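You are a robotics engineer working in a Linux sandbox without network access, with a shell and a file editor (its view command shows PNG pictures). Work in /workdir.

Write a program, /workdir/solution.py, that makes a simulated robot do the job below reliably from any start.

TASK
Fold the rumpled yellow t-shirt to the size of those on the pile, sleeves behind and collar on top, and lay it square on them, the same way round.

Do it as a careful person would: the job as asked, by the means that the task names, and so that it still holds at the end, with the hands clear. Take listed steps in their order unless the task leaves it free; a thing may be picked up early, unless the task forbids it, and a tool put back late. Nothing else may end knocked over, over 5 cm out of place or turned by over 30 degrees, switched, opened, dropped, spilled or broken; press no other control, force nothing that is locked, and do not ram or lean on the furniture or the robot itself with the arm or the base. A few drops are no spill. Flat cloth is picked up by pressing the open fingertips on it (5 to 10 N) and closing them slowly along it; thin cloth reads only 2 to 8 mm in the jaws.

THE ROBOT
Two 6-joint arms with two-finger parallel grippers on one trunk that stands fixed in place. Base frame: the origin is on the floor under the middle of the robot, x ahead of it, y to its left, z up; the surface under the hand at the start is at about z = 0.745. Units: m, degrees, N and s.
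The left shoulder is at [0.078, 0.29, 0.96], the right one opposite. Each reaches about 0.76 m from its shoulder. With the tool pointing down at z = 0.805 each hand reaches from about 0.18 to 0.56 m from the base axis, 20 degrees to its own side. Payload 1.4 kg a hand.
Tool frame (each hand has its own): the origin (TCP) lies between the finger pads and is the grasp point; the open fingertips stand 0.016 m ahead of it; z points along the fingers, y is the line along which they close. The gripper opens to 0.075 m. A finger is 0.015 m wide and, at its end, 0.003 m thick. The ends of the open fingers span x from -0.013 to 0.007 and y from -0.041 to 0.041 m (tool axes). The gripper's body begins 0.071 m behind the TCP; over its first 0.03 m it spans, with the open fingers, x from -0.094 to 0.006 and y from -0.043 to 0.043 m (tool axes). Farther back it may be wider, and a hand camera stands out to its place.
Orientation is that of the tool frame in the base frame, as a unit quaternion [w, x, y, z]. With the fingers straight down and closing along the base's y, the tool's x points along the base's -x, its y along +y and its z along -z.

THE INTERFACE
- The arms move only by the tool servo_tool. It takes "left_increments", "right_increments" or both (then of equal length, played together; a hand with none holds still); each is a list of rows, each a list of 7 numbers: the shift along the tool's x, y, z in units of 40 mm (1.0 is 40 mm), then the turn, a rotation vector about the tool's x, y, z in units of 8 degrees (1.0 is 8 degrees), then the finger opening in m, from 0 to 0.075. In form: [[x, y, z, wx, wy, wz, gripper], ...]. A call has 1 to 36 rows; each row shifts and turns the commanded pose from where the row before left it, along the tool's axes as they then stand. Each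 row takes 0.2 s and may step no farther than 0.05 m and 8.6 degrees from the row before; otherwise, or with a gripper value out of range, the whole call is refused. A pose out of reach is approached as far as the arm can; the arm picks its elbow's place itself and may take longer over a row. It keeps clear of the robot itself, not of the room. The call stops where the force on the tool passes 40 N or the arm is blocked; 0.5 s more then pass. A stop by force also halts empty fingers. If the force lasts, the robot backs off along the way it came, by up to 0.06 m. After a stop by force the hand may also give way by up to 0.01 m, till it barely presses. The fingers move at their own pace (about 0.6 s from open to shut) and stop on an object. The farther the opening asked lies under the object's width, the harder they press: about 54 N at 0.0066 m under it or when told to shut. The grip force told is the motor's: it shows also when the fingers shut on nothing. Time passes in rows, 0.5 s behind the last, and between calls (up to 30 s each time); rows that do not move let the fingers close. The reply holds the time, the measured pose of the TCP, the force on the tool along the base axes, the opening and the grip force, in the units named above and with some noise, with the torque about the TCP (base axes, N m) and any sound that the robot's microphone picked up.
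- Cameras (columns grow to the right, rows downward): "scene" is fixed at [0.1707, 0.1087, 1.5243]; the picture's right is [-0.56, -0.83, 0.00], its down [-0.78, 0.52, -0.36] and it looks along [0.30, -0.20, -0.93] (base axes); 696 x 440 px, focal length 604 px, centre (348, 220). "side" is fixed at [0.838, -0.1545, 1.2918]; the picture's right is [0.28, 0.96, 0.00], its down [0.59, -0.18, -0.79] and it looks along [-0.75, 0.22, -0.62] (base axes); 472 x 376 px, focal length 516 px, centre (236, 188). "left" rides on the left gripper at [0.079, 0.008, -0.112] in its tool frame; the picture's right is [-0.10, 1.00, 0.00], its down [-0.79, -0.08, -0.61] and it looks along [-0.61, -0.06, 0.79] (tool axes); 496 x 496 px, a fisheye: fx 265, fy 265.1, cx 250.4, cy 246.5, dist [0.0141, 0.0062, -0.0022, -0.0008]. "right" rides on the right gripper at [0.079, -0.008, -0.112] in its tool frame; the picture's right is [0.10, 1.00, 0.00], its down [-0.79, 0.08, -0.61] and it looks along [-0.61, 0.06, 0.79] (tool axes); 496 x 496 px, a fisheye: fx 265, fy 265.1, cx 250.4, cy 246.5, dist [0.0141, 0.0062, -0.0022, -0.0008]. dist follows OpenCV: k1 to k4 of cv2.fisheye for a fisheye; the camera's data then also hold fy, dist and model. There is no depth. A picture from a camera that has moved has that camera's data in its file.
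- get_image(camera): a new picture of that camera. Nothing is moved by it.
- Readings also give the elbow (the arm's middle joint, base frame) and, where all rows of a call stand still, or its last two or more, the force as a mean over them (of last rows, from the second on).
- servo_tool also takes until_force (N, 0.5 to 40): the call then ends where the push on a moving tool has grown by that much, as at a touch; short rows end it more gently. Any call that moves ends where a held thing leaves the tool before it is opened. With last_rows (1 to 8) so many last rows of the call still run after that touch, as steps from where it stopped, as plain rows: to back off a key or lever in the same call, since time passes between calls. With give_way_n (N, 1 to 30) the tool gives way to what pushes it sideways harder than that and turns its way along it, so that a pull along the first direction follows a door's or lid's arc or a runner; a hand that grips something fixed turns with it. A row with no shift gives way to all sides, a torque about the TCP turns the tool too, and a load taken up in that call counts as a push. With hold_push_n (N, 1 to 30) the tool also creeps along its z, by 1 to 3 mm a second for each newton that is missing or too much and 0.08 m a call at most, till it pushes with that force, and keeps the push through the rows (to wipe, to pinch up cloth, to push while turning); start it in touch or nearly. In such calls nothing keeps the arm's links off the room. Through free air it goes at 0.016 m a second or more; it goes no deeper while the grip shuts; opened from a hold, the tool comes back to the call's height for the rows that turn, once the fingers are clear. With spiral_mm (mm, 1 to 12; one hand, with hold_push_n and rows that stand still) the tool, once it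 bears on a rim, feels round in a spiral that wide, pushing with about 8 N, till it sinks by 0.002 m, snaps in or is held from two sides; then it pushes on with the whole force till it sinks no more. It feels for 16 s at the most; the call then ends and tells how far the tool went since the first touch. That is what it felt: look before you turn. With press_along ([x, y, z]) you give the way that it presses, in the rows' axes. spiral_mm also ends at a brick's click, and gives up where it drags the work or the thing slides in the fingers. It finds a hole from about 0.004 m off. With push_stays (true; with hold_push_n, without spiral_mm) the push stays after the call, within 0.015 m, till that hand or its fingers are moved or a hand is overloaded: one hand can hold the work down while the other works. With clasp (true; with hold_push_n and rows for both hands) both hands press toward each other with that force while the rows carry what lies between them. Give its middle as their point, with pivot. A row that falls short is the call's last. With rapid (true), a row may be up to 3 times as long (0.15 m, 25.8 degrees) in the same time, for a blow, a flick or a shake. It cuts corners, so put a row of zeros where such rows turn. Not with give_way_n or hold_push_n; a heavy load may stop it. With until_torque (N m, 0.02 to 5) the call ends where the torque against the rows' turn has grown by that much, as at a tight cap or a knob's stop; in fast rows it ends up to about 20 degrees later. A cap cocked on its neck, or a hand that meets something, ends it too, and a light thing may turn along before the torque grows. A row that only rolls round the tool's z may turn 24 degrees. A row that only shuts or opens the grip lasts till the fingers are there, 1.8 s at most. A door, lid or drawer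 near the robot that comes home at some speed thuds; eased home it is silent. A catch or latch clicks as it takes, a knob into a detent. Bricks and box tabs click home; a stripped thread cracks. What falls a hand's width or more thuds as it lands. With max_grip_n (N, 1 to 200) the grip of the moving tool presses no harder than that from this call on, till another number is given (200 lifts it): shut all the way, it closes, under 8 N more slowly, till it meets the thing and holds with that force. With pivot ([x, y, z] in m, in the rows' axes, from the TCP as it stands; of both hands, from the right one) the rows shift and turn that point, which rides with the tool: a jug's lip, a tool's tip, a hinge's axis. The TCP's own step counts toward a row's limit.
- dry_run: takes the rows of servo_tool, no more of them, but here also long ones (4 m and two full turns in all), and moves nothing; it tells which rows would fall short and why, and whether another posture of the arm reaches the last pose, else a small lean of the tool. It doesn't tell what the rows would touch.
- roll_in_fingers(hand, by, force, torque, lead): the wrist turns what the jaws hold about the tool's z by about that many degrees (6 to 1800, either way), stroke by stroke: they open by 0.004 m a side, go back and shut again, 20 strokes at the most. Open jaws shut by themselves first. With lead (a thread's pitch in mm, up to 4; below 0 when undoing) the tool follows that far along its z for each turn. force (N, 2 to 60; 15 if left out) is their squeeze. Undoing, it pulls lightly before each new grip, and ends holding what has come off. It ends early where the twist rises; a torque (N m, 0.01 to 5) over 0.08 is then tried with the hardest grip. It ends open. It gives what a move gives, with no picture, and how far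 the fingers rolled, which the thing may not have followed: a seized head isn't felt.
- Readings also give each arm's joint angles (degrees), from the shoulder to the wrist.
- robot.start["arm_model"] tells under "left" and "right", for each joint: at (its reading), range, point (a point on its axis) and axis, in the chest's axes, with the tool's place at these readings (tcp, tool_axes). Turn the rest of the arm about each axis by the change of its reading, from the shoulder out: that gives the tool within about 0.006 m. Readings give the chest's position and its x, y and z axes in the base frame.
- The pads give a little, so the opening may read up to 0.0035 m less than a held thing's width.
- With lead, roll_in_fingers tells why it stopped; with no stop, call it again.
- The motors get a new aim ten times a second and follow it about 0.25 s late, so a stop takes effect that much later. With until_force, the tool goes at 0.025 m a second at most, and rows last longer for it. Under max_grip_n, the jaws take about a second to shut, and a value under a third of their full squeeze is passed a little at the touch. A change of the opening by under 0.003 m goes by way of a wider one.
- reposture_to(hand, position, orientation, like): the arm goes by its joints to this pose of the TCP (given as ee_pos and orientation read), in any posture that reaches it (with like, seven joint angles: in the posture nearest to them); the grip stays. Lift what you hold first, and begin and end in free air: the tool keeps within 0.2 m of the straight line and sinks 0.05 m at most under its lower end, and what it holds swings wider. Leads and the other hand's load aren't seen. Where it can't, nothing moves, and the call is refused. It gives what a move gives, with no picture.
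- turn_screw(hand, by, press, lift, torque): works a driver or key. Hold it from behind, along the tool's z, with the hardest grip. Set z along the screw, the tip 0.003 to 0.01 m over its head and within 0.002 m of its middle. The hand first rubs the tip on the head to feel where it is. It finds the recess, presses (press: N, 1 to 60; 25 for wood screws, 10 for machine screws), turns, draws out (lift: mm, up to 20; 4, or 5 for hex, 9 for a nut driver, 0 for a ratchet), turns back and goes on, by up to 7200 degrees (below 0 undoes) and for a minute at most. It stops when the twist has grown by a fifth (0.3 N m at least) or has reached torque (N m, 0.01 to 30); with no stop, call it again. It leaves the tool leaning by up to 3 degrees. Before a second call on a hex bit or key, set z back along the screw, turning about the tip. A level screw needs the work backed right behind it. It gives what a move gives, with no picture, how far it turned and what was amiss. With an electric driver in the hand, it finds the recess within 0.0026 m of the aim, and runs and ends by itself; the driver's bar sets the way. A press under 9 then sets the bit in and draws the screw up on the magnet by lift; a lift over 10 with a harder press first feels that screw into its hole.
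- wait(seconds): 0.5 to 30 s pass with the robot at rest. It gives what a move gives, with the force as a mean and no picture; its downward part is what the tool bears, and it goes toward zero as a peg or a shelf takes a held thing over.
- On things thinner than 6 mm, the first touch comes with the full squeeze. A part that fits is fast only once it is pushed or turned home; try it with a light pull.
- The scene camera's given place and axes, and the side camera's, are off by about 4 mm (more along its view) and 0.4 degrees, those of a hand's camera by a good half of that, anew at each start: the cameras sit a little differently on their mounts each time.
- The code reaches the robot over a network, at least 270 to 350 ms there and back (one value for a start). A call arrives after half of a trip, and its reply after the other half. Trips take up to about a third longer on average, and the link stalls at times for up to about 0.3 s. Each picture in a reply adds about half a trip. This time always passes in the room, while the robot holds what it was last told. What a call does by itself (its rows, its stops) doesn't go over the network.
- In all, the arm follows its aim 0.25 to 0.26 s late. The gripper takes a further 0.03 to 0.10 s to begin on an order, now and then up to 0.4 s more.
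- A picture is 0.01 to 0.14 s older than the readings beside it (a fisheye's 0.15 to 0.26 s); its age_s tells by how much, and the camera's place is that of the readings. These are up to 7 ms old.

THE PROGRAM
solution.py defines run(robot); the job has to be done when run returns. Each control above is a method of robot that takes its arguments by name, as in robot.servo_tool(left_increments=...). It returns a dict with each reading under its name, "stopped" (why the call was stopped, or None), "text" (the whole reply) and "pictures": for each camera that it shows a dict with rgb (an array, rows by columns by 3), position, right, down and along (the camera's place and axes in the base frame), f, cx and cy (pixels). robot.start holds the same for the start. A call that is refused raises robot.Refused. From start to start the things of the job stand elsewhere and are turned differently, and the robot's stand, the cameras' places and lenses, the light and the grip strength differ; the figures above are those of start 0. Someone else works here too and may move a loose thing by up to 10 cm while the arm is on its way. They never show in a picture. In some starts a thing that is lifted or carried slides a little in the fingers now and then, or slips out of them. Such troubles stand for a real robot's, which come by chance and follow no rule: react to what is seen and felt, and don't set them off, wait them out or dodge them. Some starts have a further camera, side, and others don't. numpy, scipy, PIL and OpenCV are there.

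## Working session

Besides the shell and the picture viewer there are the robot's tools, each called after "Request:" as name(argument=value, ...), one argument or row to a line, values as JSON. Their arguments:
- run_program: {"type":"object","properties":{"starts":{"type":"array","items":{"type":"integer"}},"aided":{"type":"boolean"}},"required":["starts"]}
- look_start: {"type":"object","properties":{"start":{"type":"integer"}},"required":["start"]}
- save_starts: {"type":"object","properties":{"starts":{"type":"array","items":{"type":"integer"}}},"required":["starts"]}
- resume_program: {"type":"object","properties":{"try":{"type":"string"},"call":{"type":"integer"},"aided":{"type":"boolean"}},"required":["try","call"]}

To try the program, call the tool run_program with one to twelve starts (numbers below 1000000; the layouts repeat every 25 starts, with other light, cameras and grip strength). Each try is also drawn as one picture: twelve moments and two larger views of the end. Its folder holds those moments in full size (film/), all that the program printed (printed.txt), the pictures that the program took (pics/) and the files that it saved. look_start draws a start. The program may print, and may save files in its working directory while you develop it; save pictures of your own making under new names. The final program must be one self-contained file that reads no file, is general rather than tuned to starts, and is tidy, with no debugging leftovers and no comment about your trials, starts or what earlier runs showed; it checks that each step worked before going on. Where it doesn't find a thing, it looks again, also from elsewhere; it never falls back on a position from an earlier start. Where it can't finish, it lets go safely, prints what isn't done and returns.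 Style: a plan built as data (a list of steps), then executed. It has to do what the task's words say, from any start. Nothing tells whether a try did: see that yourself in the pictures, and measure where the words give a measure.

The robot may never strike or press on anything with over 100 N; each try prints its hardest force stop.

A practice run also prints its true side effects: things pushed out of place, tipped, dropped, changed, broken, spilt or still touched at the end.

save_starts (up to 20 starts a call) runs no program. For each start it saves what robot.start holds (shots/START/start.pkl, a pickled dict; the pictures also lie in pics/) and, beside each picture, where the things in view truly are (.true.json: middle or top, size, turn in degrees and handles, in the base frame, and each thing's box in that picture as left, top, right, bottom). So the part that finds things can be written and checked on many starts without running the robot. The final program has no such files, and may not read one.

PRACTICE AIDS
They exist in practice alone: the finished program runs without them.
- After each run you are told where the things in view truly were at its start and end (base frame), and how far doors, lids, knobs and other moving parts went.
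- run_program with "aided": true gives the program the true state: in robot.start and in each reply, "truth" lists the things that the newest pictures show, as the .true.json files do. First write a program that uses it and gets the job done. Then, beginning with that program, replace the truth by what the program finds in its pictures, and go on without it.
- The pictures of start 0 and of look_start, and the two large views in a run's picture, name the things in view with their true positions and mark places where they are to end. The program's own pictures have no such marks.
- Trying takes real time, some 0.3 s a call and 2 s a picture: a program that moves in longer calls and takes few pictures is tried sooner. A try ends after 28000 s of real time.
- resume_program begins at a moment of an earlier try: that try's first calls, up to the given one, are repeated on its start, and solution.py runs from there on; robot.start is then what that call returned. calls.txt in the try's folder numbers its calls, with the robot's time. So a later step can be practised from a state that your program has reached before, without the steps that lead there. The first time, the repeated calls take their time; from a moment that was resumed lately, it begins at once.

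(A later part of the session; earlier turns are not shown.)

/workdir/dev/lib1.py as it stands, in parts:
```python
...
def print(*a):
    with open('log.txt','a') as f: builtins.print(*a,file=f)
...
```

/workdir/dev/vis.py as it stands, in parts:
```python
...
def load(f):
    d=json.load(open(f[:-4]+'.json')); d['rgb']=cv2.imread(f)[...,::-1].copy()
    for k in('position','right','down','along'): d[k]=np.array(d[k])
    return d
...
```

```bash
cd /workdir; for s in 25 31 30 32 35; do echo == $s; grep -v " pic \|grain\|learn" runs/008_start$s/log.txt | tail -n +8 | cut -c1-250; done
```

```text
== 25
#15 [61s t=23.9] n=6 | l [0.369, 0.371, 1.099] e[-1, 1, -1] F[-4, -3, -6] w0.0 | r [0.373, -0.159, 1.095] e[3, 1, -5] F[2, 2, 0] w0.0
   truth [[0.317, 0.145, 0.747], [0.374, 0.146, 0.746], [0.415, 0.051, 0.746], [0.327, 0.227, 0.751]] neck [0.477, 0.139, 0.746] open 0.21 top 0.865
saved 1 survey
pinch {'left': ([0.344, 0.226], 11)}
#19 [112s t=29.5] n=12 | l [0.343, 0.223, 0.76] e[-1, -4, 10] F[1, -1, 10] w31.9
#20 [214s t=36.5] n=30 | l [0.3, 0.408, 0.786] e[0, -2, 1] F[-2, -1, 1] w28.8 | r [0.223, -0.399, 1.051] e[3, 1, 1] F[1, -1, 1] w0.0
#21 [249s t=39.6] n=10 | l [0.369, 0.371, 1.097] e[-1, 1, -3] F[-3, -2, -6] w0.0 | r [0.368, -0.164, 1.098] e[-2, -4, -2] F[-3, -4, -6] w0.0
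   truth [[0.387, 0.301, 0.773], [0.434, 0.361, 0.747], [0.399, 0.334, 0.746], [0.361, 0.245, 0.753]] neck [0.307, 0.306, 0.749] open 0.23 top 0.805
saved 2 survey
length 0.241775330306297
pinch {'left': ([0.367, 0.253], -160)}
#25 [285s t=45.6] n=12 | l [0.366, 0.251, 0.757] e[-1, -2, 8] F[-3, -1, 7] w3.2
#26 [370s t=52.5] n=30 | l [0.296, 0.406, 0.786] e[-4, -4, 1] F[-3, -3, 0] w3.1 | r [0.222, -0.4, 1.05] e[2, 0, 0] F[2, 0, 1] w0.0
#27 [391s t=55.7] n=10 | l [0.37, 0.369, 1.102] e[0, -1, 2] F[0, -1, 0] w0.0 | r [0.368, -0.163, 1.1] e[-2, -3, 0] F[-5, -4, -7] w0.0
   truth [[0.323, 0.162, 0.753], [0.534, 0.076, 0.749], [0.344, 0.022, 0.76], [0.289, 0.422, 0.761]] neck [0.392, 0.213, 0.778] open 0.4 top 0.799
saved 3 survey
length 0.4352698726866054
width 0.4039487973326976
pinch {'left': ([0.284, 0.417], 19), 'right': ([0.526, 0.093], -150)}
#31 [407s t=59.8] n=14 | l [0.28, 0.409, 0.813] e[0, 0, 0] F[-5, 0, 20] w54.6 | r [0.532, 0.081, 0.778] e[0, 0, 0] F[-2, -1, 3] w55.3
   TXT ["left hand out of reach, approached as far as the arm can: row 8 (row 8: the arm would meet the robot's body; short by 0.004 m and 1.0 degrees)"]
#32 [422s t=64.6] n=19 | l [0.528, 0.345, 1.105] e[58, 10, -70] F[-4, -1, -3] w0.0 | r [0.473, -0.091, 1.167] e[3, 3, -8] F[-2, -3, -3] w0.0
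#33 [427s t=68.7] n=16 | l [0.238, 0.33, 0.766] e[-12, -5, -19] F[2, -1, 0] w0.0 | r [0.249, -0.096, 0.786] e[-1, -1, 1] F[-2, -2, 3] w0.0
#34 [432s t=72.0] n=10 | l [0.409, 0.383, 1.041] e[0, 0, 0] F[-6, -3, -5] w0.0 | r [0.372, -0.158, 1.092] e[0, 0, 0] F[-4, -1, -3] w0.0
   TXT ['left hand out of reach, approached as far as the arm can: row 10 (row 10: joint 4 at its end (1 is at the shoulder); short by 0.008 m and 2.0 degrees)']
#35 [434s t=73.2] n=2 | l [0.373, 0.37, 1.103] e[3, 0, 3] F[0, 1, 0] w0.0 | r [0.371, -0.16, 1.098] e[1, 0, -2] F[0, 1, -1] w0.0
   truth [[0.323, 0.162, 0.753], [0.534, 0.076, 0.749], [0.344, 0.022, 0.76], [0.303, 0.431, 0.761]] neck [0.395, 0.213, 0.776] open 0.39 top 0.799
saved 4 survey
width 0.40406602768420435
pinch {'left': ([0.298, 0.426], 25), 'right': ([0.527, 0.093], -148)}
#39 [450s t=77.4] n=13 | l [0.288, 0.412, 0.785] e[0, 0, 0] F[0, 2, -2] w53.3 | r [0.53, 0.085, 0.774] e[0, 0, 0] F[-5, -2, 0] w55.0
   TXT ['stopped in row 9 (left hand): the force on the tool passed its limit at 40 N (the readings are from after the stop); the commanded pose is now the measured one']
#40 [465s t=82.2] n=19 | l [0.475, 0.334, 1.175] e[5, -1, 0] F[-2, -1, -3] w0.0 | r [0.466, -0.096, 1.183] e[-4, -1, 8] F[-2, -2, -4] w0.0
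#41 [471s t=86.3] n=16 | l [0.251, 0.334, 0.785] e[1, -1, 0] F[1, 0, 1] w0.0 | r [0.255, -0.091, 0.792] e[5, 3, 7] F[-2, -3, 2] w0.0
#42 [475s t=89.8] n=10 | l [0.374, 0.369, 1.095] e[4, -1, -5] F[-1, -2, -3] w0.0 | r [0.369, -0.161, 1.101] e[-1, -1, 1] F[2, 3, 2] w0.0
   truth [[0.323, 0.162, 0.753], [0.534, 0.076, 0.749], [0.344, 0.022, 0.76], [0.302, 0.433, 0.759]] neck [0.395, 0.214, 0.776] open 0.39 top 0.799
saved 5 survey
area 0.05928
width 0.3789856050747485
pinch {'left': ([0.297, 0.428], 27), 'right': ([0.544, 0.141], -86)}
#46 [557s t=100.5] n=14 | l [0.292, 0.425, 0.76] e[-5, -3, 9] F[-3, -3, 11] w4.3 | r [0.54, 0.145, 0.765] e[7, 8, 28] F[-2, -3, 2] w2.5
#47 [605s t=104.3] n=14 | l [0.478, 0.318, 1.168] e[8, -7, -7] F[-3, -1, -4] w4.1 | r [0.467, -0.083, 1.184] e[-3, 2, 9] F[-3, 0, -3] w2.7
   truth [[0.44, 0.089, 1.023], [0.452, -0.07, 1.12], [0.49, 0.078, 0.845], [0.464, 0.32, 1.162]] neck [0.444, 0.267, 1.017] open 0.19 top 1.205
#51 [664s t=109.8] n=16 | l [0.253, 0.321, 0.786] e[3, -4, 1] F[0, -1, 2] w4.1 | r [0.262, -0.074, 0.794] e[12, 11, 9] F[-2, -1, 0] w2.5
#52 [691s t=113.2] n=10 | l [0.369, 0.368, 1.094] e[-1, -2, -6] F[-4, -3, -6] w0.0 | r [0.371, -0.161, 1.099] e[1, -1, -1] F[-3, 0, -4] w0.0
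   truth [[0.314, 0.073, 0.747], [0.275, -0.073, 0.747], [0.554, 0.059, 0.755], [0.252, 0.349, 0.76]] neck [0.396, 0.265, 0.747] open 0.56 top 0.794
saved 6 survey
area 0.08628799999999999
== 31
#15 [66s t=25.2] n=6 | l [0.369, 0.371, 1.099] e[-1, 1, -1] F[-4, -2, -4] w0.0 | r [0.371, -0.158, 1.095] e[1, 2, -5] F[2, 2, 1] w0.0
   truth [[0.443, 0.134, 0.747], [0.387, 0.134, 0.746], [0.345, 0.229, 0.746], [0.433, 0.053, 0.751]] neck [0.283, 0.14, 0.746] open 0.21 top 0.865
saved 1 survey
pinch {'left': ([0.35, 0.23], 5)}
#19 [126s t=31.4] n=12 | l [0.364, 0.23, 0.768] e[14, 0, 19] F[-2, 0, 12] w23.6
#20 [235s t=38.4] n=30 | l [0.3, 0.408, 0.788] e[0, -2, 3] F[-2, -2, 2] w20.5 | r [0.222, -0.4, 1.051] e[2, 0, 1] F[2, -1, 2] w0.0
#21 [276s t=41.9] n=10 | l [0.369, 0.371, 1.1] e[-1, 1, 0] F[-1, -2, -1] w0.0 | r [0.369, -0.162, 1.1] e[-1, -2, 0] F[-4, -3, -6] w0.0
   truth [[0.393, 0.327, 0.747], [0.378, 0.319, 0.755], [0.444, 0.24, 0.746], [0.386, 0.348, 0.746]] neck [0.451, 0.297, 0.748] open 0.17 top 0.855
saved 2 survey
length 0.221720233783194
pinch {'left': ([0.433, 0.26], -153)}
#25 [370s t=53.0] n=12 | l [0.434, 0.259, 0.768] e[1, -1, 21] F[0, -1, 10] w4.2
#26 [452s t=60.1] n=30 | l [0.298, 0.408, 0.786] e[-2, -2, 1] F[-3, -2, 2] w3.8 | r [0.222, -0.403, 1.051] e[2, -3, 1] F[1, 0, 1] w0.0
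#27 [478s t=63.4] n=10 | l [0.37, 0.37, 1.103] e[0, 0, 3] F[2, 0, 2] w0.0 | r [0.369, -0.162, 1.1] e[-1, -2, 0] F[-3, -3, -4] w0.0
   truth [[0.456, 0.053, 0.747], [0.321, 0.118, 0.749], [0.287, 0.434, 0.766], [0.406, -0.012, 0.761]] neck [0.421, 0.229, 0.768] open 0.34 top 0.786
saved 3 survey
length 0.48577900467071655
width 0.44486005989561384
pinch {'left': ([0.273, 0.425], 22), 'right': ([0.403, -0.0], -178)}
#31 [487s t=67.0] n=13 | l [0.299, 0.4, 0.917] e[0, 0, 0] F[0, 0, 3] w54.7 | r [0.395, -0.039, 0.913] e[0, 0, 0] F[-2, -1, -1] w55.5
   TXT ["left hand out of reach, approached as far as the arm can: row 4 (row 4: the arm would meet the robot's body; short by 0.004 m and 1.0 degrees)", "stopped in row 5 (left hand): the arm was blocked (arm near the robot's body); the commanded po
#32 [492s t=71.6] n=18 | l [0.474, 0.343, 1.163] e[4, -2, -12] F[-2, 1, -2] w0.0 | r [0.47, -0.105, 1.179] e[0, 0, 4] F[-3, -1, -3] w0.0
#33 [497s t=75.8] n=16 | l [0.24, 0.347, 0.782] e[-10, 2, -3] F[2, -2, 0] w0.0 | r [0.254, -0.105, 0.79] e[4, 0, 5] F[-2, -2, 3] w0.0
#34 [502s t=79.6] n=11 | l [0.369, 0.37, 1.088] e[-1, 0, -12] F[-3, -1, -3] w0.0 | r [0.372, -0.16, 1.098] e[2, 0, -2] F[-5, -2, -6] w0.0
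   truth [[0.456, 0.053, 0.747], [0.321, 0.118, 0.749], [0.287, 0.434, 0.766], [0.406, -0.012, 0.761]] neck [0.421, 0.229, 0.768] open 0.34 top 0.786
saved 4 survey
width 0.4451874752955208
pinch {'left': ([0.272, 0.426], 24), 'right': ([0.402, -0.0], -174)}
#38 [512s t=83.3] n=13 | l [0.288, 0.401, 0.9] e[0, 0, 0] F[0, 2, 2] w55.1 | r [0.399, -0.032, 0.903] e[0, 0, 0] F[-3, -1, -1] w54.7
   TXT ["left hand out of reach, approached as far as the arm can: row 4 (row 4: the arm would meet the robot's body; short by 0.008 m and 2.0 degrees)", "stopped in row 5 (left hand): the arm was blocked (arm near the robot's body); the commanded po
#39 [517s t=87.9] n=18 | l [0.471, 0.347, 1.165] e[1, 2, -10] F[-4, 0, -3] w0.0 | r [0.469, -0.105, 1.179] e[-1, 0, 4] F[-4, -3, -5] w0.0
#40 [522s t=92.1] n=16 | l [0.242, 0.346, 0.783] e[-8, 1, -2] F[1, -2, 3] w0.0 | r [0.256, -0.106, 0.789] e[6, -1, 4] F[1, 0, 3] w0.0
#41 [526s t=95.7] n=11 | l [0.368, 0.37, 1.092] e[-2, 0, -8] F[-3, -3, -3] w0.0 | r [0.372, -0.161, 1.1] e[2, -1, 0] F[-2, -1, -4] w0.0
   truth [[0.456, 0.053, 0.747], [0.321, 0.118, 0.749], [0.287, 0.434, 0.766], [0.406, -0.012, 0.761]] neck [0.421, 0.229, 0.768] open 0.34 top 0.786
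saved 5 survey
area 0.051444
width 0.38175870684004887
pinch {'left': ([0.274, 0.425], 22), 'right': ([0.474, 0.101], -92)}
#45 [535s t=99.6] n=14 | l [0.286, 0.402, 0.903] e[0, 0, 0] F[-1, 0, 1] w55.1 | r [0.447, 0.055, 0.897] e[0, 0, 0] F[-13, -17, 1] w54.7
   TXT ["left hand out of reach, approached as far as the arm can: row 5 (row 5: the arm would meet the robot's body; short by 0.012 m and 4.0 degrees)", "stopped in row 6 (left hand): the arm was blocked (arm near the robot's body); the commanded po
#46 [541s t=104.5] n=19 | l [0.472, 0.327, 1.165] e[2, 2, -10] F[-3, 0, -2] w0.0 | r [0.473, -0.075, 1.144] e[3, 10, -31] F[-3, -2, -3] w0.0
   truth [[0.456, 0.053, 0.747], [0.321, 0.118, 0.749], [0.287, 0.434, 0.766], [0.406, -0.012, 0.761]] neck [0.421, 0.229, 0.768] open 0.34 top 0.786
#50 [553s t=110.3] n=16 | l [0.242, 0.325, 0.783] e[-8, 0, -2] F[1, -1, 3] w0.0 | r [0.261, -0.058, 0.762] e[11, 27, -23] F[3, -1, 6] w0.0
#51 [557s t=113.4] n=9 | l [0.367, 0.37, 1.093] e[-3, 0, -7] F[-5, -2, -5] w0.0 | r [0.372, -0.145, 1.066] e[2, 15, -34] F[-1, 0, -3] w0.0
   truth [[0.456, 0.053, 0.747], [0.321, 0.118, 0.749], [0.287, 0.434, 0.766], [0.406, -0.012, 0.761]] neck [0.421, 0.229, 0.768] open 0.34 top 0.786
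saved 6 survey
area 0.051336
== 30
#15 [67s t=25.0] n=6 | l [0.367, 0.371, 1.1] e[-3, 1, 0] F[-4, -3, -6] w0.0 | r [0.371, -0.156, 1.095] e[1, 4, -5] F[-3, -1, -5] w0.0
   truth [[0.427, 0.102, 0.747], [0.414, 0.159, 0.747], [0.424, 0.238, 0.746], [0.491, 0.103, 0.746]] neck [0.43, 0.17, 0.803] open 0.19 top 0.859
saved 1 survey
pinch {'left': ([0.425, 0.226], -9)}
#19 [230s t=36.0] n=12 | l [0.425, 0.227, 0.765] e[1, 0, 18] F[-2, 0, 10] w6.8
#20 [353s t=43.0] n=30 | l [0.3, 0.411, 0.786] e[0, 1, 1] F[-2, -2, 2] w4.7 | r [0.219, -0.4, 1.051] e[-1, 0, 1] F[2, 0, 1] w0.0
#21 [386s t=46.5] n=10 | l [0.367, 0.37, 1.101] e[-3, 0, 1] F[-2, 0, -3] w0.0 | r [0.368, -0.161, 1.099] e[-2, -1, -1] F[0, 0, 1] w0.0
   truth [[0.462, 0.149, 0.747], [0.423, 0.223, 0.747], [0.272, 0.405, 0.751], [0.39, 0.359, 0.746]] neck [0.339, 0.4, 0.79] open 0.25 top 0.843
saved 2 survey
length 0.32051015369329383
pinch {'left': ([0.452, 0.173], -150)}
#25 [457s t=57.1] n=13 | l [0.452, 0.173, 0.765] e[0, -1, 19] F[-3, 1, 10] w5.0
#26 [525s t=63.9] n=29 | l [0.3, 0.406, 0.787] e[0, -4, 2] F[-3, -2, 2] w5.0 | r [0.223, -0.401, 1.051] e[3, -1, 1] F[1, -1, 2] w0.0
#27 [594s t=71.8] n=10 | l [0.367, 0.369, 1.095] e[-3, -1, -5] F[-4, -2, -5] w0.0 | r [0.37, -0.161, 1.1] e[0, -1, 0] F[0, 0, 0] w0.0
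   truth [[0.299, 0.436, 0.766], [0.432, 0.186, 0.774], [0.438, -0.027, 0.752], [0.333, 0.119, 0.772]] neck [0.459, 0.086, 0.765] open 0.36 top 0.787
saved 3 survey
length 0.4924640368450842
width 0.4531693988049008
pinch {'left': ([0.286, 0.422], -11), 'right': ([0.434, -0.006], -174)}
#31 [622s t=78.6] n=18 | l [0.286, 0.427, 0.762] e[0, 4, 11] F[0, 1, 9] w3.1 | r [0.434, -0.003, 0.759] e[0, 3, 15] F[-6, -7, 6] w4.0
#32 [671s t=82.9] n=15 | l [0.469, 0.346, 1.174] e[-1, 1, -1] F[-2, 0, -2] w3.1 | r [0.472, -0.1, 1.172] e[2, 5, -3] F[-1, -1, -4] w4.0
#33 [710s t=87.0] n=16 | l [0.252, 0.346, 0.79] e[2, 1, 5] F[-1, 0, 2] w3.1 | r [0.254, -0.105, 0.786] e[4, 0, 1] F[2, 1, 1] w4.0
#34 [731s t=90.3] n=11 | l [0.368, 0.366, 1.099] e[-2, -4, -1] F[-4, -2, -4] w0.0 | r [0.371, -0.156, 1.094] e[1, 4, -6] F[-3, -3, -6] w0.0
   truth [[0.242, 0.37, 0.774], [0.369, 0.106, 0.767], [0.235, -0.112, 0.757], [0.256, 0.042, 0.76]] neck [0.444, -0.003, 0.748] open 0.4 top 0.778
saved 4 survey
area 0.059123999999999996
width 0.392493273595868
pinch {'left': ([0.234, 0.348], 11), 'right': ([0.43, 0.008], -91)}
#38 [740s t=94.4] n=22 | l [0.254, 0.346, 0.889] e[0, 0, 0] F[0, -1, 1] w55.5 | r [0.426, 0.008, 0.853] e[0, 0, 0] F[7, 5, 1] w55.5
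   TXT ["left hand out of reach, approached as far as the arm can: row 6 (row 6: the arm would meet the robot's body; short by 0.046 m and 19.0 degrees)"]
#39 [743s t=97.8] n=11 | l [0.471, 0.319, 1.174] e[1, -6, -1] F[-2, 2, -3] w0.0 | r [0.467, -0.086, 1.173] e[-3, -1, -2] F[5, 3, 6] w0.0
   truth [[0.242, 0.37, 0.774], [0.369, 0.106, 0.767], [0.235, -0.112, 0.757], [0.256, 0.042, 0.76]] neck [0.444, -0.003, 0.748] open 0.4 top 0.778
#43 [754s t=103.2] n=33 | l [0.608, 0.315, 1.129] e[0, 0, 0] F[-6, 3, 0] w0.0 | r [0.663, -0.083, 1.138] e[0, 0, 0] F[-8, -4, -4] w0.0
   TXT ["left hand out of reach, approached as far as the arm can: row 14 (row 14: the arm can't take that pose from this posture; short by 0.009 m and 24.0 degrees)"]
#44 [758s t=106.1] n=10 | l [0.588, 0.323, 1.186] e[0, 0, 0] F[1, 0, -1] w35.7 | r [0.609, -0.097, 1.19] e[0, 0, 0] F[2, 0, 2] w36.0
   TXT ["left hand out of reach, approached as far as the arm can: row 6 (row 6: the arm can't take that pose from this posture; short by 0.038 m and 14.0 degrees)"]
#45 [762s t=109.6] n=12 | l [0.37, 0.37, 1.098] e[0, 0, -2] F[2, 0, 2] w0.0 | r [0.372, -0.161, 1.102] e[2, -1, 2] F[6, 2, 6] w0.0
   truth [[0.242, 0.37, 0.774], [0.369, 0.106, 0.767], [0.235, -0.112, 0.757], [0.256, 0.042, 0.76]] neck [0.444, -0.003, 0.748] open 0.4 top 0.778
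saved 5 survey
area 0.059204
== 32
#15 [70s t=24.2] n=6 | l [0.37, 0.369, 1.102] e[0, -1, 2] F[-3, 0, -4] w0.0 | r [0.371, -0.159, 1.096] e[1, 1, -4] F[-1, 1, -2] w0.0
   truth [[0.383, 0.177, 0.747], [0.396, 0.12, 0.747], [0.386, 0.041, 0.746], [0.319, 0.177, 0.746]] neck [0.38, 0.109, 0.803] open 0.19 top 0.859
saved 1 survey
pinch {'left': ([0.385, 0.22], -8)}
#19 [166s t=30.5] n=12 | l [0.393, 0.22, 0.766] e[8, 0, 18] F[-3, 2, 12] w8.8
#20 [283s t=37.5] n=30 | l [0.302, 0.402, 0.789] e[2, -8, 4] F[-5, -2, 4] w6.9 | r [0.222, -0.404, 1.05] e[2, -4, 0] F[1, 0, 1] w0.0
#21 [376s t=45.3] n=10 | l [0.367, 0.371, 1.1] e[-3, 1, 0] F[-4, -2, -4] w0.0 | r [0.367, -0.164, 1.102] e[-3, -4, 2] F[-3, -3, -3] w0.0
   truth [[0.338, 0.388, 0.78], [0.384, 0.335, 0.747], [0.431, 0.28, 0.746], [0.334, 0.261, 0.746]] neck [0.44, 0.342, 0.772] open 0.18 top 0.824
saved 2 survey
length 0.20352209064185983
pinch {'left': ([0.351, 0.246], -176)}
#25 [428s t=52.0] n=12 | l [0.351, 0.247, 0.766] e[0, 1, 17] F[-2, -2, 14] w3.9
#26 [512s t=59.0] n=30 | l [0.301, 0.405, 0.785] e[1, -5, 0] F[-1, -2, 1] w3.6 | r [0.222, -0.402, 1.053] e[2, -2, 3] F[1, -1, 1] w0.0
#27 [536s t=62.1] n=10 | l [0.37, 0.372, 1.099] e[0, 2, -1] F[-4, -3, -6] w0.0 | r [0.369, -0.161, 1.1] e[-1, -1, 0] F[-3, -1, -4] w0.0
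   truth [[0.451, 0.121, 0.751], [0.366, -0.002, 0.747], [0.467, 0.158, 0.758], [0.297, 0.377, 0.75]] neck [0.383, 0.345, 0.747] open 0.43 top 0.792
saved 3 survey
length 0.43081318457036016
width 0.3962513462009978
pinch {'left': ([0.287, 0.398], 28), 'right': ([0.356, 0.008], -144)}
#31 [638s t=72.8] n=13 | l [0.283, 0.398, 0.767] e[-5, -1, 16] F[-2, -5, 20] w6.7 | r [0.36, 0.013, 0.77] e[3, 5, 24] F[0, 0, 9] w4.5
#32 [689s t=76.9] n=16 | l [0.469, 0.32, 1.174] e[-1, -10, -1] F[-3, -1, -4] w4.9 | r [0.465, -0.08, 1.175] e[-5, 11, 0] F[-3, 0, -2] w4.1
#33 [735s t=81.1] n=16 | l [0.255, 0.319, 0.787] e[5, -11, 2] F[1, -2, 3] w4.9 | r [0.26, -0.076, 0.789] e[10, 14, 4] F[4, 3, 0] w3.9
#34 [775s t=89.0] n=10 | l [0.369, 0.369, 1.101] e[-1, -1, 1] F[-3, -1, -4] w0.0 | r [0.37, -0.158, 1.099] e[0, 2, -1] F[3, 2, 2] w0.0
   truth [[0.394, 0.052, 0.75], [0.246, -0.082, 0.751], [0.51, 0.114, 0.755], [0.277, 0.329, 0.764]] neck [0.344, 0.316, 0.747] open 0.53 top 0.791
saved 4 survey
area 0.079244
width 0.33259915870707807
pinch {'left': ([0.246, 0.33], 52), 'right': ([0.5, 0.116], -100)}
#38 [809s t=95.9] n=14 | l [0.243, 0.328, 0.766] e[-2, -2, 15] F[0, -3, 24] w4.6 | r [0.504, 0.126, 0.771] e[16, 9, 34] F[2, 4, 6] w2.4
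#39 [846s t=99.8] n=13 | l [0.47, 0.299, 1.17] e[0, -26, -5] F[-2, -3, -4] w4.5 | r [0.469, -0.066, 1.184] e[-1, 19, 9] F[0, 2, -3] w2.5
   truth [[0.446, 0.158, 0.964], [0.439, 0.078, 0.853], [0.476, -0.048, 1.175], [0.479, 0.29, 1.185]] neck [0.5, 0.203, 1.153] open 0.15 top 1.224
#43 [897s t=105.3] n=16 | l [0.25, 0.306, 0.789] e[0, -19, 4] F[2, -6, 1] w4.3 | r [0.267, -0.048, 0.792] e[17, 37, 7] F[2, 4, 3] w2.5
#44 [916s t=108.7] n=10 | l [0.366, 0.37, 1.099] e[-4, 0, -1] F[-4, -2, -6] w0.0 | r [0.371, -0.161, 1.096] e[1, -1, -4] F[-1, 0, -4] w0.0
   truth [[0.386, 0.182, 0.747], [0.505, 0.093, 0.751], [0.216, -0.019, 0.764], [0.3, 0.317, 0.752]] neck [0.276, 0.223, 0.767] open 0.44 top 0.805
saved 5 survey
area 0.066216
== 35
#15 [61s t=23.7] n=6 | l [0.37, 0.367, 1.1] e[0, -3, 0] F[-3, -2, -4] w0.0 | r [0.372, -0.157, 1.095] e[2, 3, -5] F[-4, 0, -4] w0.0
   truth [[0.383, 0.177, 0.747], [0.396, 0.12, 0.747], [0.386, 0.041, 0.746], [0.319, 0.177, 0.746]] neck [0.38, 0.109, 0.803] open 0.19 top 0.859
saved 1 survey
pinch {'left': ([0.384, 0.218], -10)}
#19 [136s t=29.6] n=12 | l [0.389, 0.217, 0.765] e[4, -2, 16] F[-2, 0, 10] w9.1
#20 [265s t=36.6] n=30 | l [0.303, 0.405, 0.787] e[3, -5, 2] F[-3, -3, 2] w7.0 | r [0.217, -0.402, 1.049] e[-3, -2, -1] F[1, 0, 0] w0.0
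#21 [310s t=40.4] n=10 | l [0.369, 0.368, 1.101] e[-1, -2, 1] F[-4, -1, -6] w0.0 | r [0.368, -0.163, 1.1] e[-2, -3, 0] F[-6, -2, -6] w0.0
   truth [[0.331, 0.386, 0.77], [0.395, 0.34, 0.747], [0.413, 0.273, 0.746], [0.345, 0.274, 0.746]] neck [0.442, 0.33, 0.765] open 0.19 top 0.812
saved 2 survey
length 0.21763493634330267
pinch {'left': ([0.38, 0.25], -157)}
#25 [409s t=50.7] n=12 | l [0.393, 0.252, 0.765] e[13, 1, 16] F[1, 0, 10] w4.7
#26 [486s t=57.6] n=30 | l [0.297, 0.408, 0.784] e[-3, -2, -1] F[-4, -2, 1] w2.9 | r [0.226, -0.403, 1.047] e[6, -3, -3] F[2, 1, 1] w0.0
#27 [510s t=60.6] n=9 | l [0.367, 0.371, 1.104] e[-3, 1, 4] F[-3, -4, -5] w0.0 | r [0.371, -0.163, 1.097] e[1, -3, -3] F[-5, -4, -5] w0.0
   truth [[0.44, 0.143, 0.755], [0.464, 0.047, 0.757], [0.48, 0.191, 0.758], [0.305, 0.304, 0.778]] neck [0.374, 0.388, 0.747] open 0.43 top 0.792
saved 3 survey
length 0.4129864321053798
width 0.3687826647476101
pinch {'left': ([0.309, 0.397], 20), 'right': ([0.421, 0.046], -154)}
#31 [652s t=76.1] n=13 | l [0.302, 0.397, 0.766] e[-7, 0, 16] F[-1, -3, 16] w4.7 | r [0.429, 0.049, 0.767] e[6, 6, 24] F[-2, -3, 6] w4.9
#32 [694s t=80.3] n=15 | l [0.466, 0.312, 1.172] e[-4, -5, -3] F[-2, 1, -3] w4.2 | r [0.468, -0.072, 1.173] e[-2, 5, -2] F[-4, -4, -7] w4.7
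#33 [730s t=84.5] n=16 | l [0.25, 0.316, 0.784] e[0, -1, -1] F[1, -1, 2] w3.9 | r [0.255, -0.072, 0.79] e[5, 5, 5] F[0, 0, 3] w4.4
#34 [750s t=87.7] n=10 | l [0.364, 0.369, 1.099] e[-6, -1, -1] F[-4, -2, -5] w0.0 | r [0.37, -0.161, 1.093] e[0, -1, -7] F[-5, -1, -5] w0.0
   truth [[0.344, -0.039, 0.75], [0.255, -0.1, 0.76], [0.502, 0.15, 0.758], [0.255, 0.252, 0.78]] neck [0.296, 0.306, 0.747] open 0.51 top 0.793
saved 4 survey
area 0.077136
width 0.33065169625017776
pinch {'left': ([0.486, 0.145], -98), 'right': ([0.25, -0.087], 150)}
#38 [804s t=98.1] n=14 | l [0.488, 0.143, 0.766] e[2, -2, 21] F[2, -1, 7] w4.4 | r [0.252, -0.079, 0.761] e[2, 8, 11] F[-2, -1, 10] w7.3
#39 [831s t=101.7] n=13 | l [0.477, 0.295, 1.18] e[7, -30, 5] F[-2, -5, -2] w5.2 | r [0.458, -0.057, 1.171] e[-12, 28, -4] F[-3, 3, -5] w7.0
   truth [[0.509, 0.005, 1.176], [0.457, -0.047, 1.155], [0.489, 0.293, 1.185], [0.411, 0.03, 0.921]] neck [0.485, 0.186, 0.946] open 0.15 top 1.229
#43 [877s t=107.2] n=16 | l [0.256, 0.307, 0.785] e[6, -18, 0] F[2, -6, 2] w4.9 | r [0.259, -0.054, 0.791] e[9, 31, 6] F[-3, 2, 2] w7.0
#44 [897s t=110.6] n=10 | l [0.369, 0.37, 1.099] e[-1, 0, -1] F[-3, -2, -5] w0.0 | r [0.369, -0.161, 1.096] e[-1, -1, -4] F[-4, -1, -5] w0.0
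   truth [[0.314, 0.041, 0.766], [0.303, -0.043, 0.747], [0.217, 0.304, 0.754], [0.426, 0.034, 0.75]] neck [0.436, 0.206, 0.747] open 0.43 top 0.813
saved 5 survey
area 0.066976
```

```bash
cd /workdir; ls runs/015_start0 runs/012_start0 | head -30; head -c 3500 runs/015_start0/printed.txt; echo; head -c 2500 runs/015_start0/log.txt; echo; head -c 1500 runs/009_start0/log.txt;  head -c 1500 runs/009_start0/printed.txt
```

```text
runs/012_start0:
calls.txt
d001_survey.jpg
d002_survey.jpg
film
film.png
log.txt
p027.pkl
p028.pkl
p029.pkl
p031.pkl
p032.pkl
p033.pkl
pics
printed.txt
s001.pkl
s002.pkl
s003.pkl
s004.pkl
s005.pkl
s006.pkl
s007.pkl
s008.pkl
s009.pkl
s010.pkl
s011.pkl
s012.pkl
s013.pkl
s014.pkl
s015.pkl

#1 [3s cpu0.7 t=1.5] n=4 | r [0.168, -0.468, 1.014] e[-2, 2, -6] F[0, 3, -4] w75.1
#2 [6s cpu0.7 t=3.0] n=3 | l [0.418, 0.25, 1.1] e[-2, 0, 0] F[3, -2, 3] w75.1
RESULT left 0.25 1.19 {(45, 0): (0.19, '(1 is at the shoulder)'), (45, 45): (0.21, '(1 is at the shoulder)'), (45, -45): (0.21, '(1 is at the shoulder)'), (60, 0): 'ok', (60, 45): (0.19, '(1 is at the shoulder)'), (60, -45): (0.19, '(1 is at the shoulder)'), (80, 0): 'ok', (80, 45): (0.21, 'pose from this posture'), (80, -45): (0.21, 'pose from this posture')}
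RESULT left 0.25 1.1 {(25, 0): (0.19, '(1 is at the shoulder)'), (25, 45): (0.2, '(1 is at the shoulder)'), (25, -45): (0.2, '(1 is at the shoulder)'), (40, 0): 'ok', (40, 45): (0.16, '(1 is at the shoulder)'), (40, -45): (0.16, '(1 is at the shoulder)'), (60, 0): 'ok', (60, 45): (0.18, '(1 is at the shoulder)'), (60, -45): (0.18, '(1 is at the shoulder)')}
RESULT left 0.25 1.0 {(10, 0): 'ok', (10, 45): 'ok', (10, -45): 'ok', (25, 0): 'ok', (25, 45): 'ok', (25, -45): 'ok', (45, 0): (0.23, " meet the robot's body"), (45, 45): (0.17, " meet the robot's body"), (45, -45): (0.16, " meet the robot's body")}
RESULT left 0.25 0.9 {(0, 0): (0.2, " meet the robot's body"), (0, 45): 'ok', (0, -45): 'ok', (15, 0): (0.23, " meet the robot's body"), (15, 45): (0.16, " meet the robot's body"), (15, -45): (0.16, " meet the robot's body"), (30, 0): (0.27, " meet the robot's body"), (30, 45): (0.21, " meet the robot's body"), (30, -45): (0.17, " meet the robot's body")}
RESULT left 0.29 1.19 {(45, 0): (0.2, '(1 is at the shoulder)'), (45, 45): (0.21, '(1 is at the shoulder)'), (45, -45): (0.21, '(1 is at the shoulder)'), (60, 0): 'ok', (60, 45): (0.2, '(1 is at the shoulder)'), (60, -45): (0.2, '(1 is at the shoulder)'), (80, 0): 'ok', (80, 45): (0.21, '(1 is at the shoulder)'), (80, -45): (0.21, '(1 is at the shoulder)')}
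RESULT left 0.29 1.1 {(25, 0): (0.2, '(1 is at the shoulder)'), (25, 45): (0.2, '(1 is at the shoulder)'), (25, -45): (0.2, '(1 is at the shoulder)'), (40, 0): 'ok', (40, 45): (0.17, '(1 is at the shoulder)'), (40, -45): (0.17, '(1 is at the shoulder)'), (60, 0): 'ok', (60, 45): (0.19, '(1 is at the shoulder)'), (60, -45): (0.19, '(1 is at the shoulder)')}
RESULT left 0.29 1.0 {(10, 0): 'ok', (10, 45): 'ok', (10, -45): 'ok', (25, 0): 'ok', (25, 45): 'ok', (25, -45): 'ok', (45, 0): (0.23, " meet the robot's body"), (45, 45): (0.18, " meet the robot's body"), (45, -45): (0.17, " meet the robot's body")}
RESULT left 0.29 0.9 {(0, 0): (0.2, " m
cpus 2 {'OPENBLAS_NUM_THREADS': '1', 'OMP_NUM_THREADS': '1'} 2
ik 0.030044069000000007 0.03004653299999993 0.030271530151367188
view 0.07409693100000003 0.073673388 0.07440710067749023
#1 [2s t=1.7] n=4 | l [0.417, 0.3, 0.899] e[-3, 0, -1] F[-6, 0, -1] w75.1 | r [0.165, -0.468, 1.019] e[-5, 2, -1] F[0, 3, -4] w75.1
(0.45, -100, 0, 0.755, "left hand would fall short: row 20, 21, 22, 23, 24, 25, 26, 27, 28, 29 (row 20: the arm would meet the robot's body; short by 0.01 m and 2.0 degrees; no clear posture reaches the last pose from here)")
(0.45, 0, 0, 0.755, "left hand would fall short: row 25, 26, 27, 28, 29 (row 25: the arm would meet the robot's body; short by 0.005 m and 1.0 degrees; no clear posture reaches the last pose from here; it does with the tool turned by [-14.0, 6.0, 0.0] degrees about the base axes)")
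{'stopped': None, 'text': "left hand would fall short: row 14, 15, 16, 17, 18, 19, 20, 21, 22, 23, 24, 25, 26, 27, 28, 29 (row 14: the arm would meet the robot's body; short by 0.009 m and 1.0 degrees; no clear posture reaches the last pose from here)", 'left hand would fall short': "row 14, 15, 16, 17, 18, 19, 20, 21, 22, 23, 24, 25, 26, 27, 28, 29 (row 14: the arm would meet the robot's body; short by 0.009 m and 1.0 degrees; no clear posture reaches the last pose from here)", 'truth': [{'name': 'small yellow t-shirt', 'centre': [0.385, 0.145, 0.779], 'corners': [[0.408, 0.035, 0.754], [0.487, 0.121, 0.747], [0.347, 0.245, 0.751], [0.279, 0.162, 0.758]], 'top_z': 
```

```bash
cd /workdir; COLS=5 SC=0.9 python3 dev/surv.py 014; python3 -c "
import pickle,numpy as np
s=pickle.load(open('shots/0/start.pkl','rb'))
print(s['arm_model']['left'])"
```

```text
{'at': [28.77, 11.98, 0.0, 83.61, 84.12, 90.0, 28.56], 'range': [[-148.0, 173.0], [-88.0, 118.0], [0.0, 0.0], [2.0, 175.0], [-88.0, 88.0], [2.0, 178.0], [-118.0, 118.0]], 'point': [[0.06, 0.3, -0.0409], [0.0775, 0.2904, 0.0], [0.0775, 0.2904, 0.0], [0.1256, 0.264, 0.2582], [0.3444, 0.1438, 0.2941], [0.3794, 0.1246, 0.2203], [0.3449, 0.1435, 0.1848]], 'axis': [[0.0, 0.0, -1.0], [0.4814, 0.8765, 0.0], [0.0, 0.0, 0.0], [0.4814, 0.8765, 0.0], [0.4814, 0.8765, 0.0], [0.8765, -0.4814, 0.0051], [-0.0045, 0.0024, 1.0]], 'slides': [False, False, False, False, False, False, False], 'tcp': [0.3015, 0.1434, 0.0536], 'tool_axes': [[-1.0, 0.0038, -0.0045], [0.0038, 1.0, -0.0024], [0.0045, -0.0024, -1.0]]}
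```

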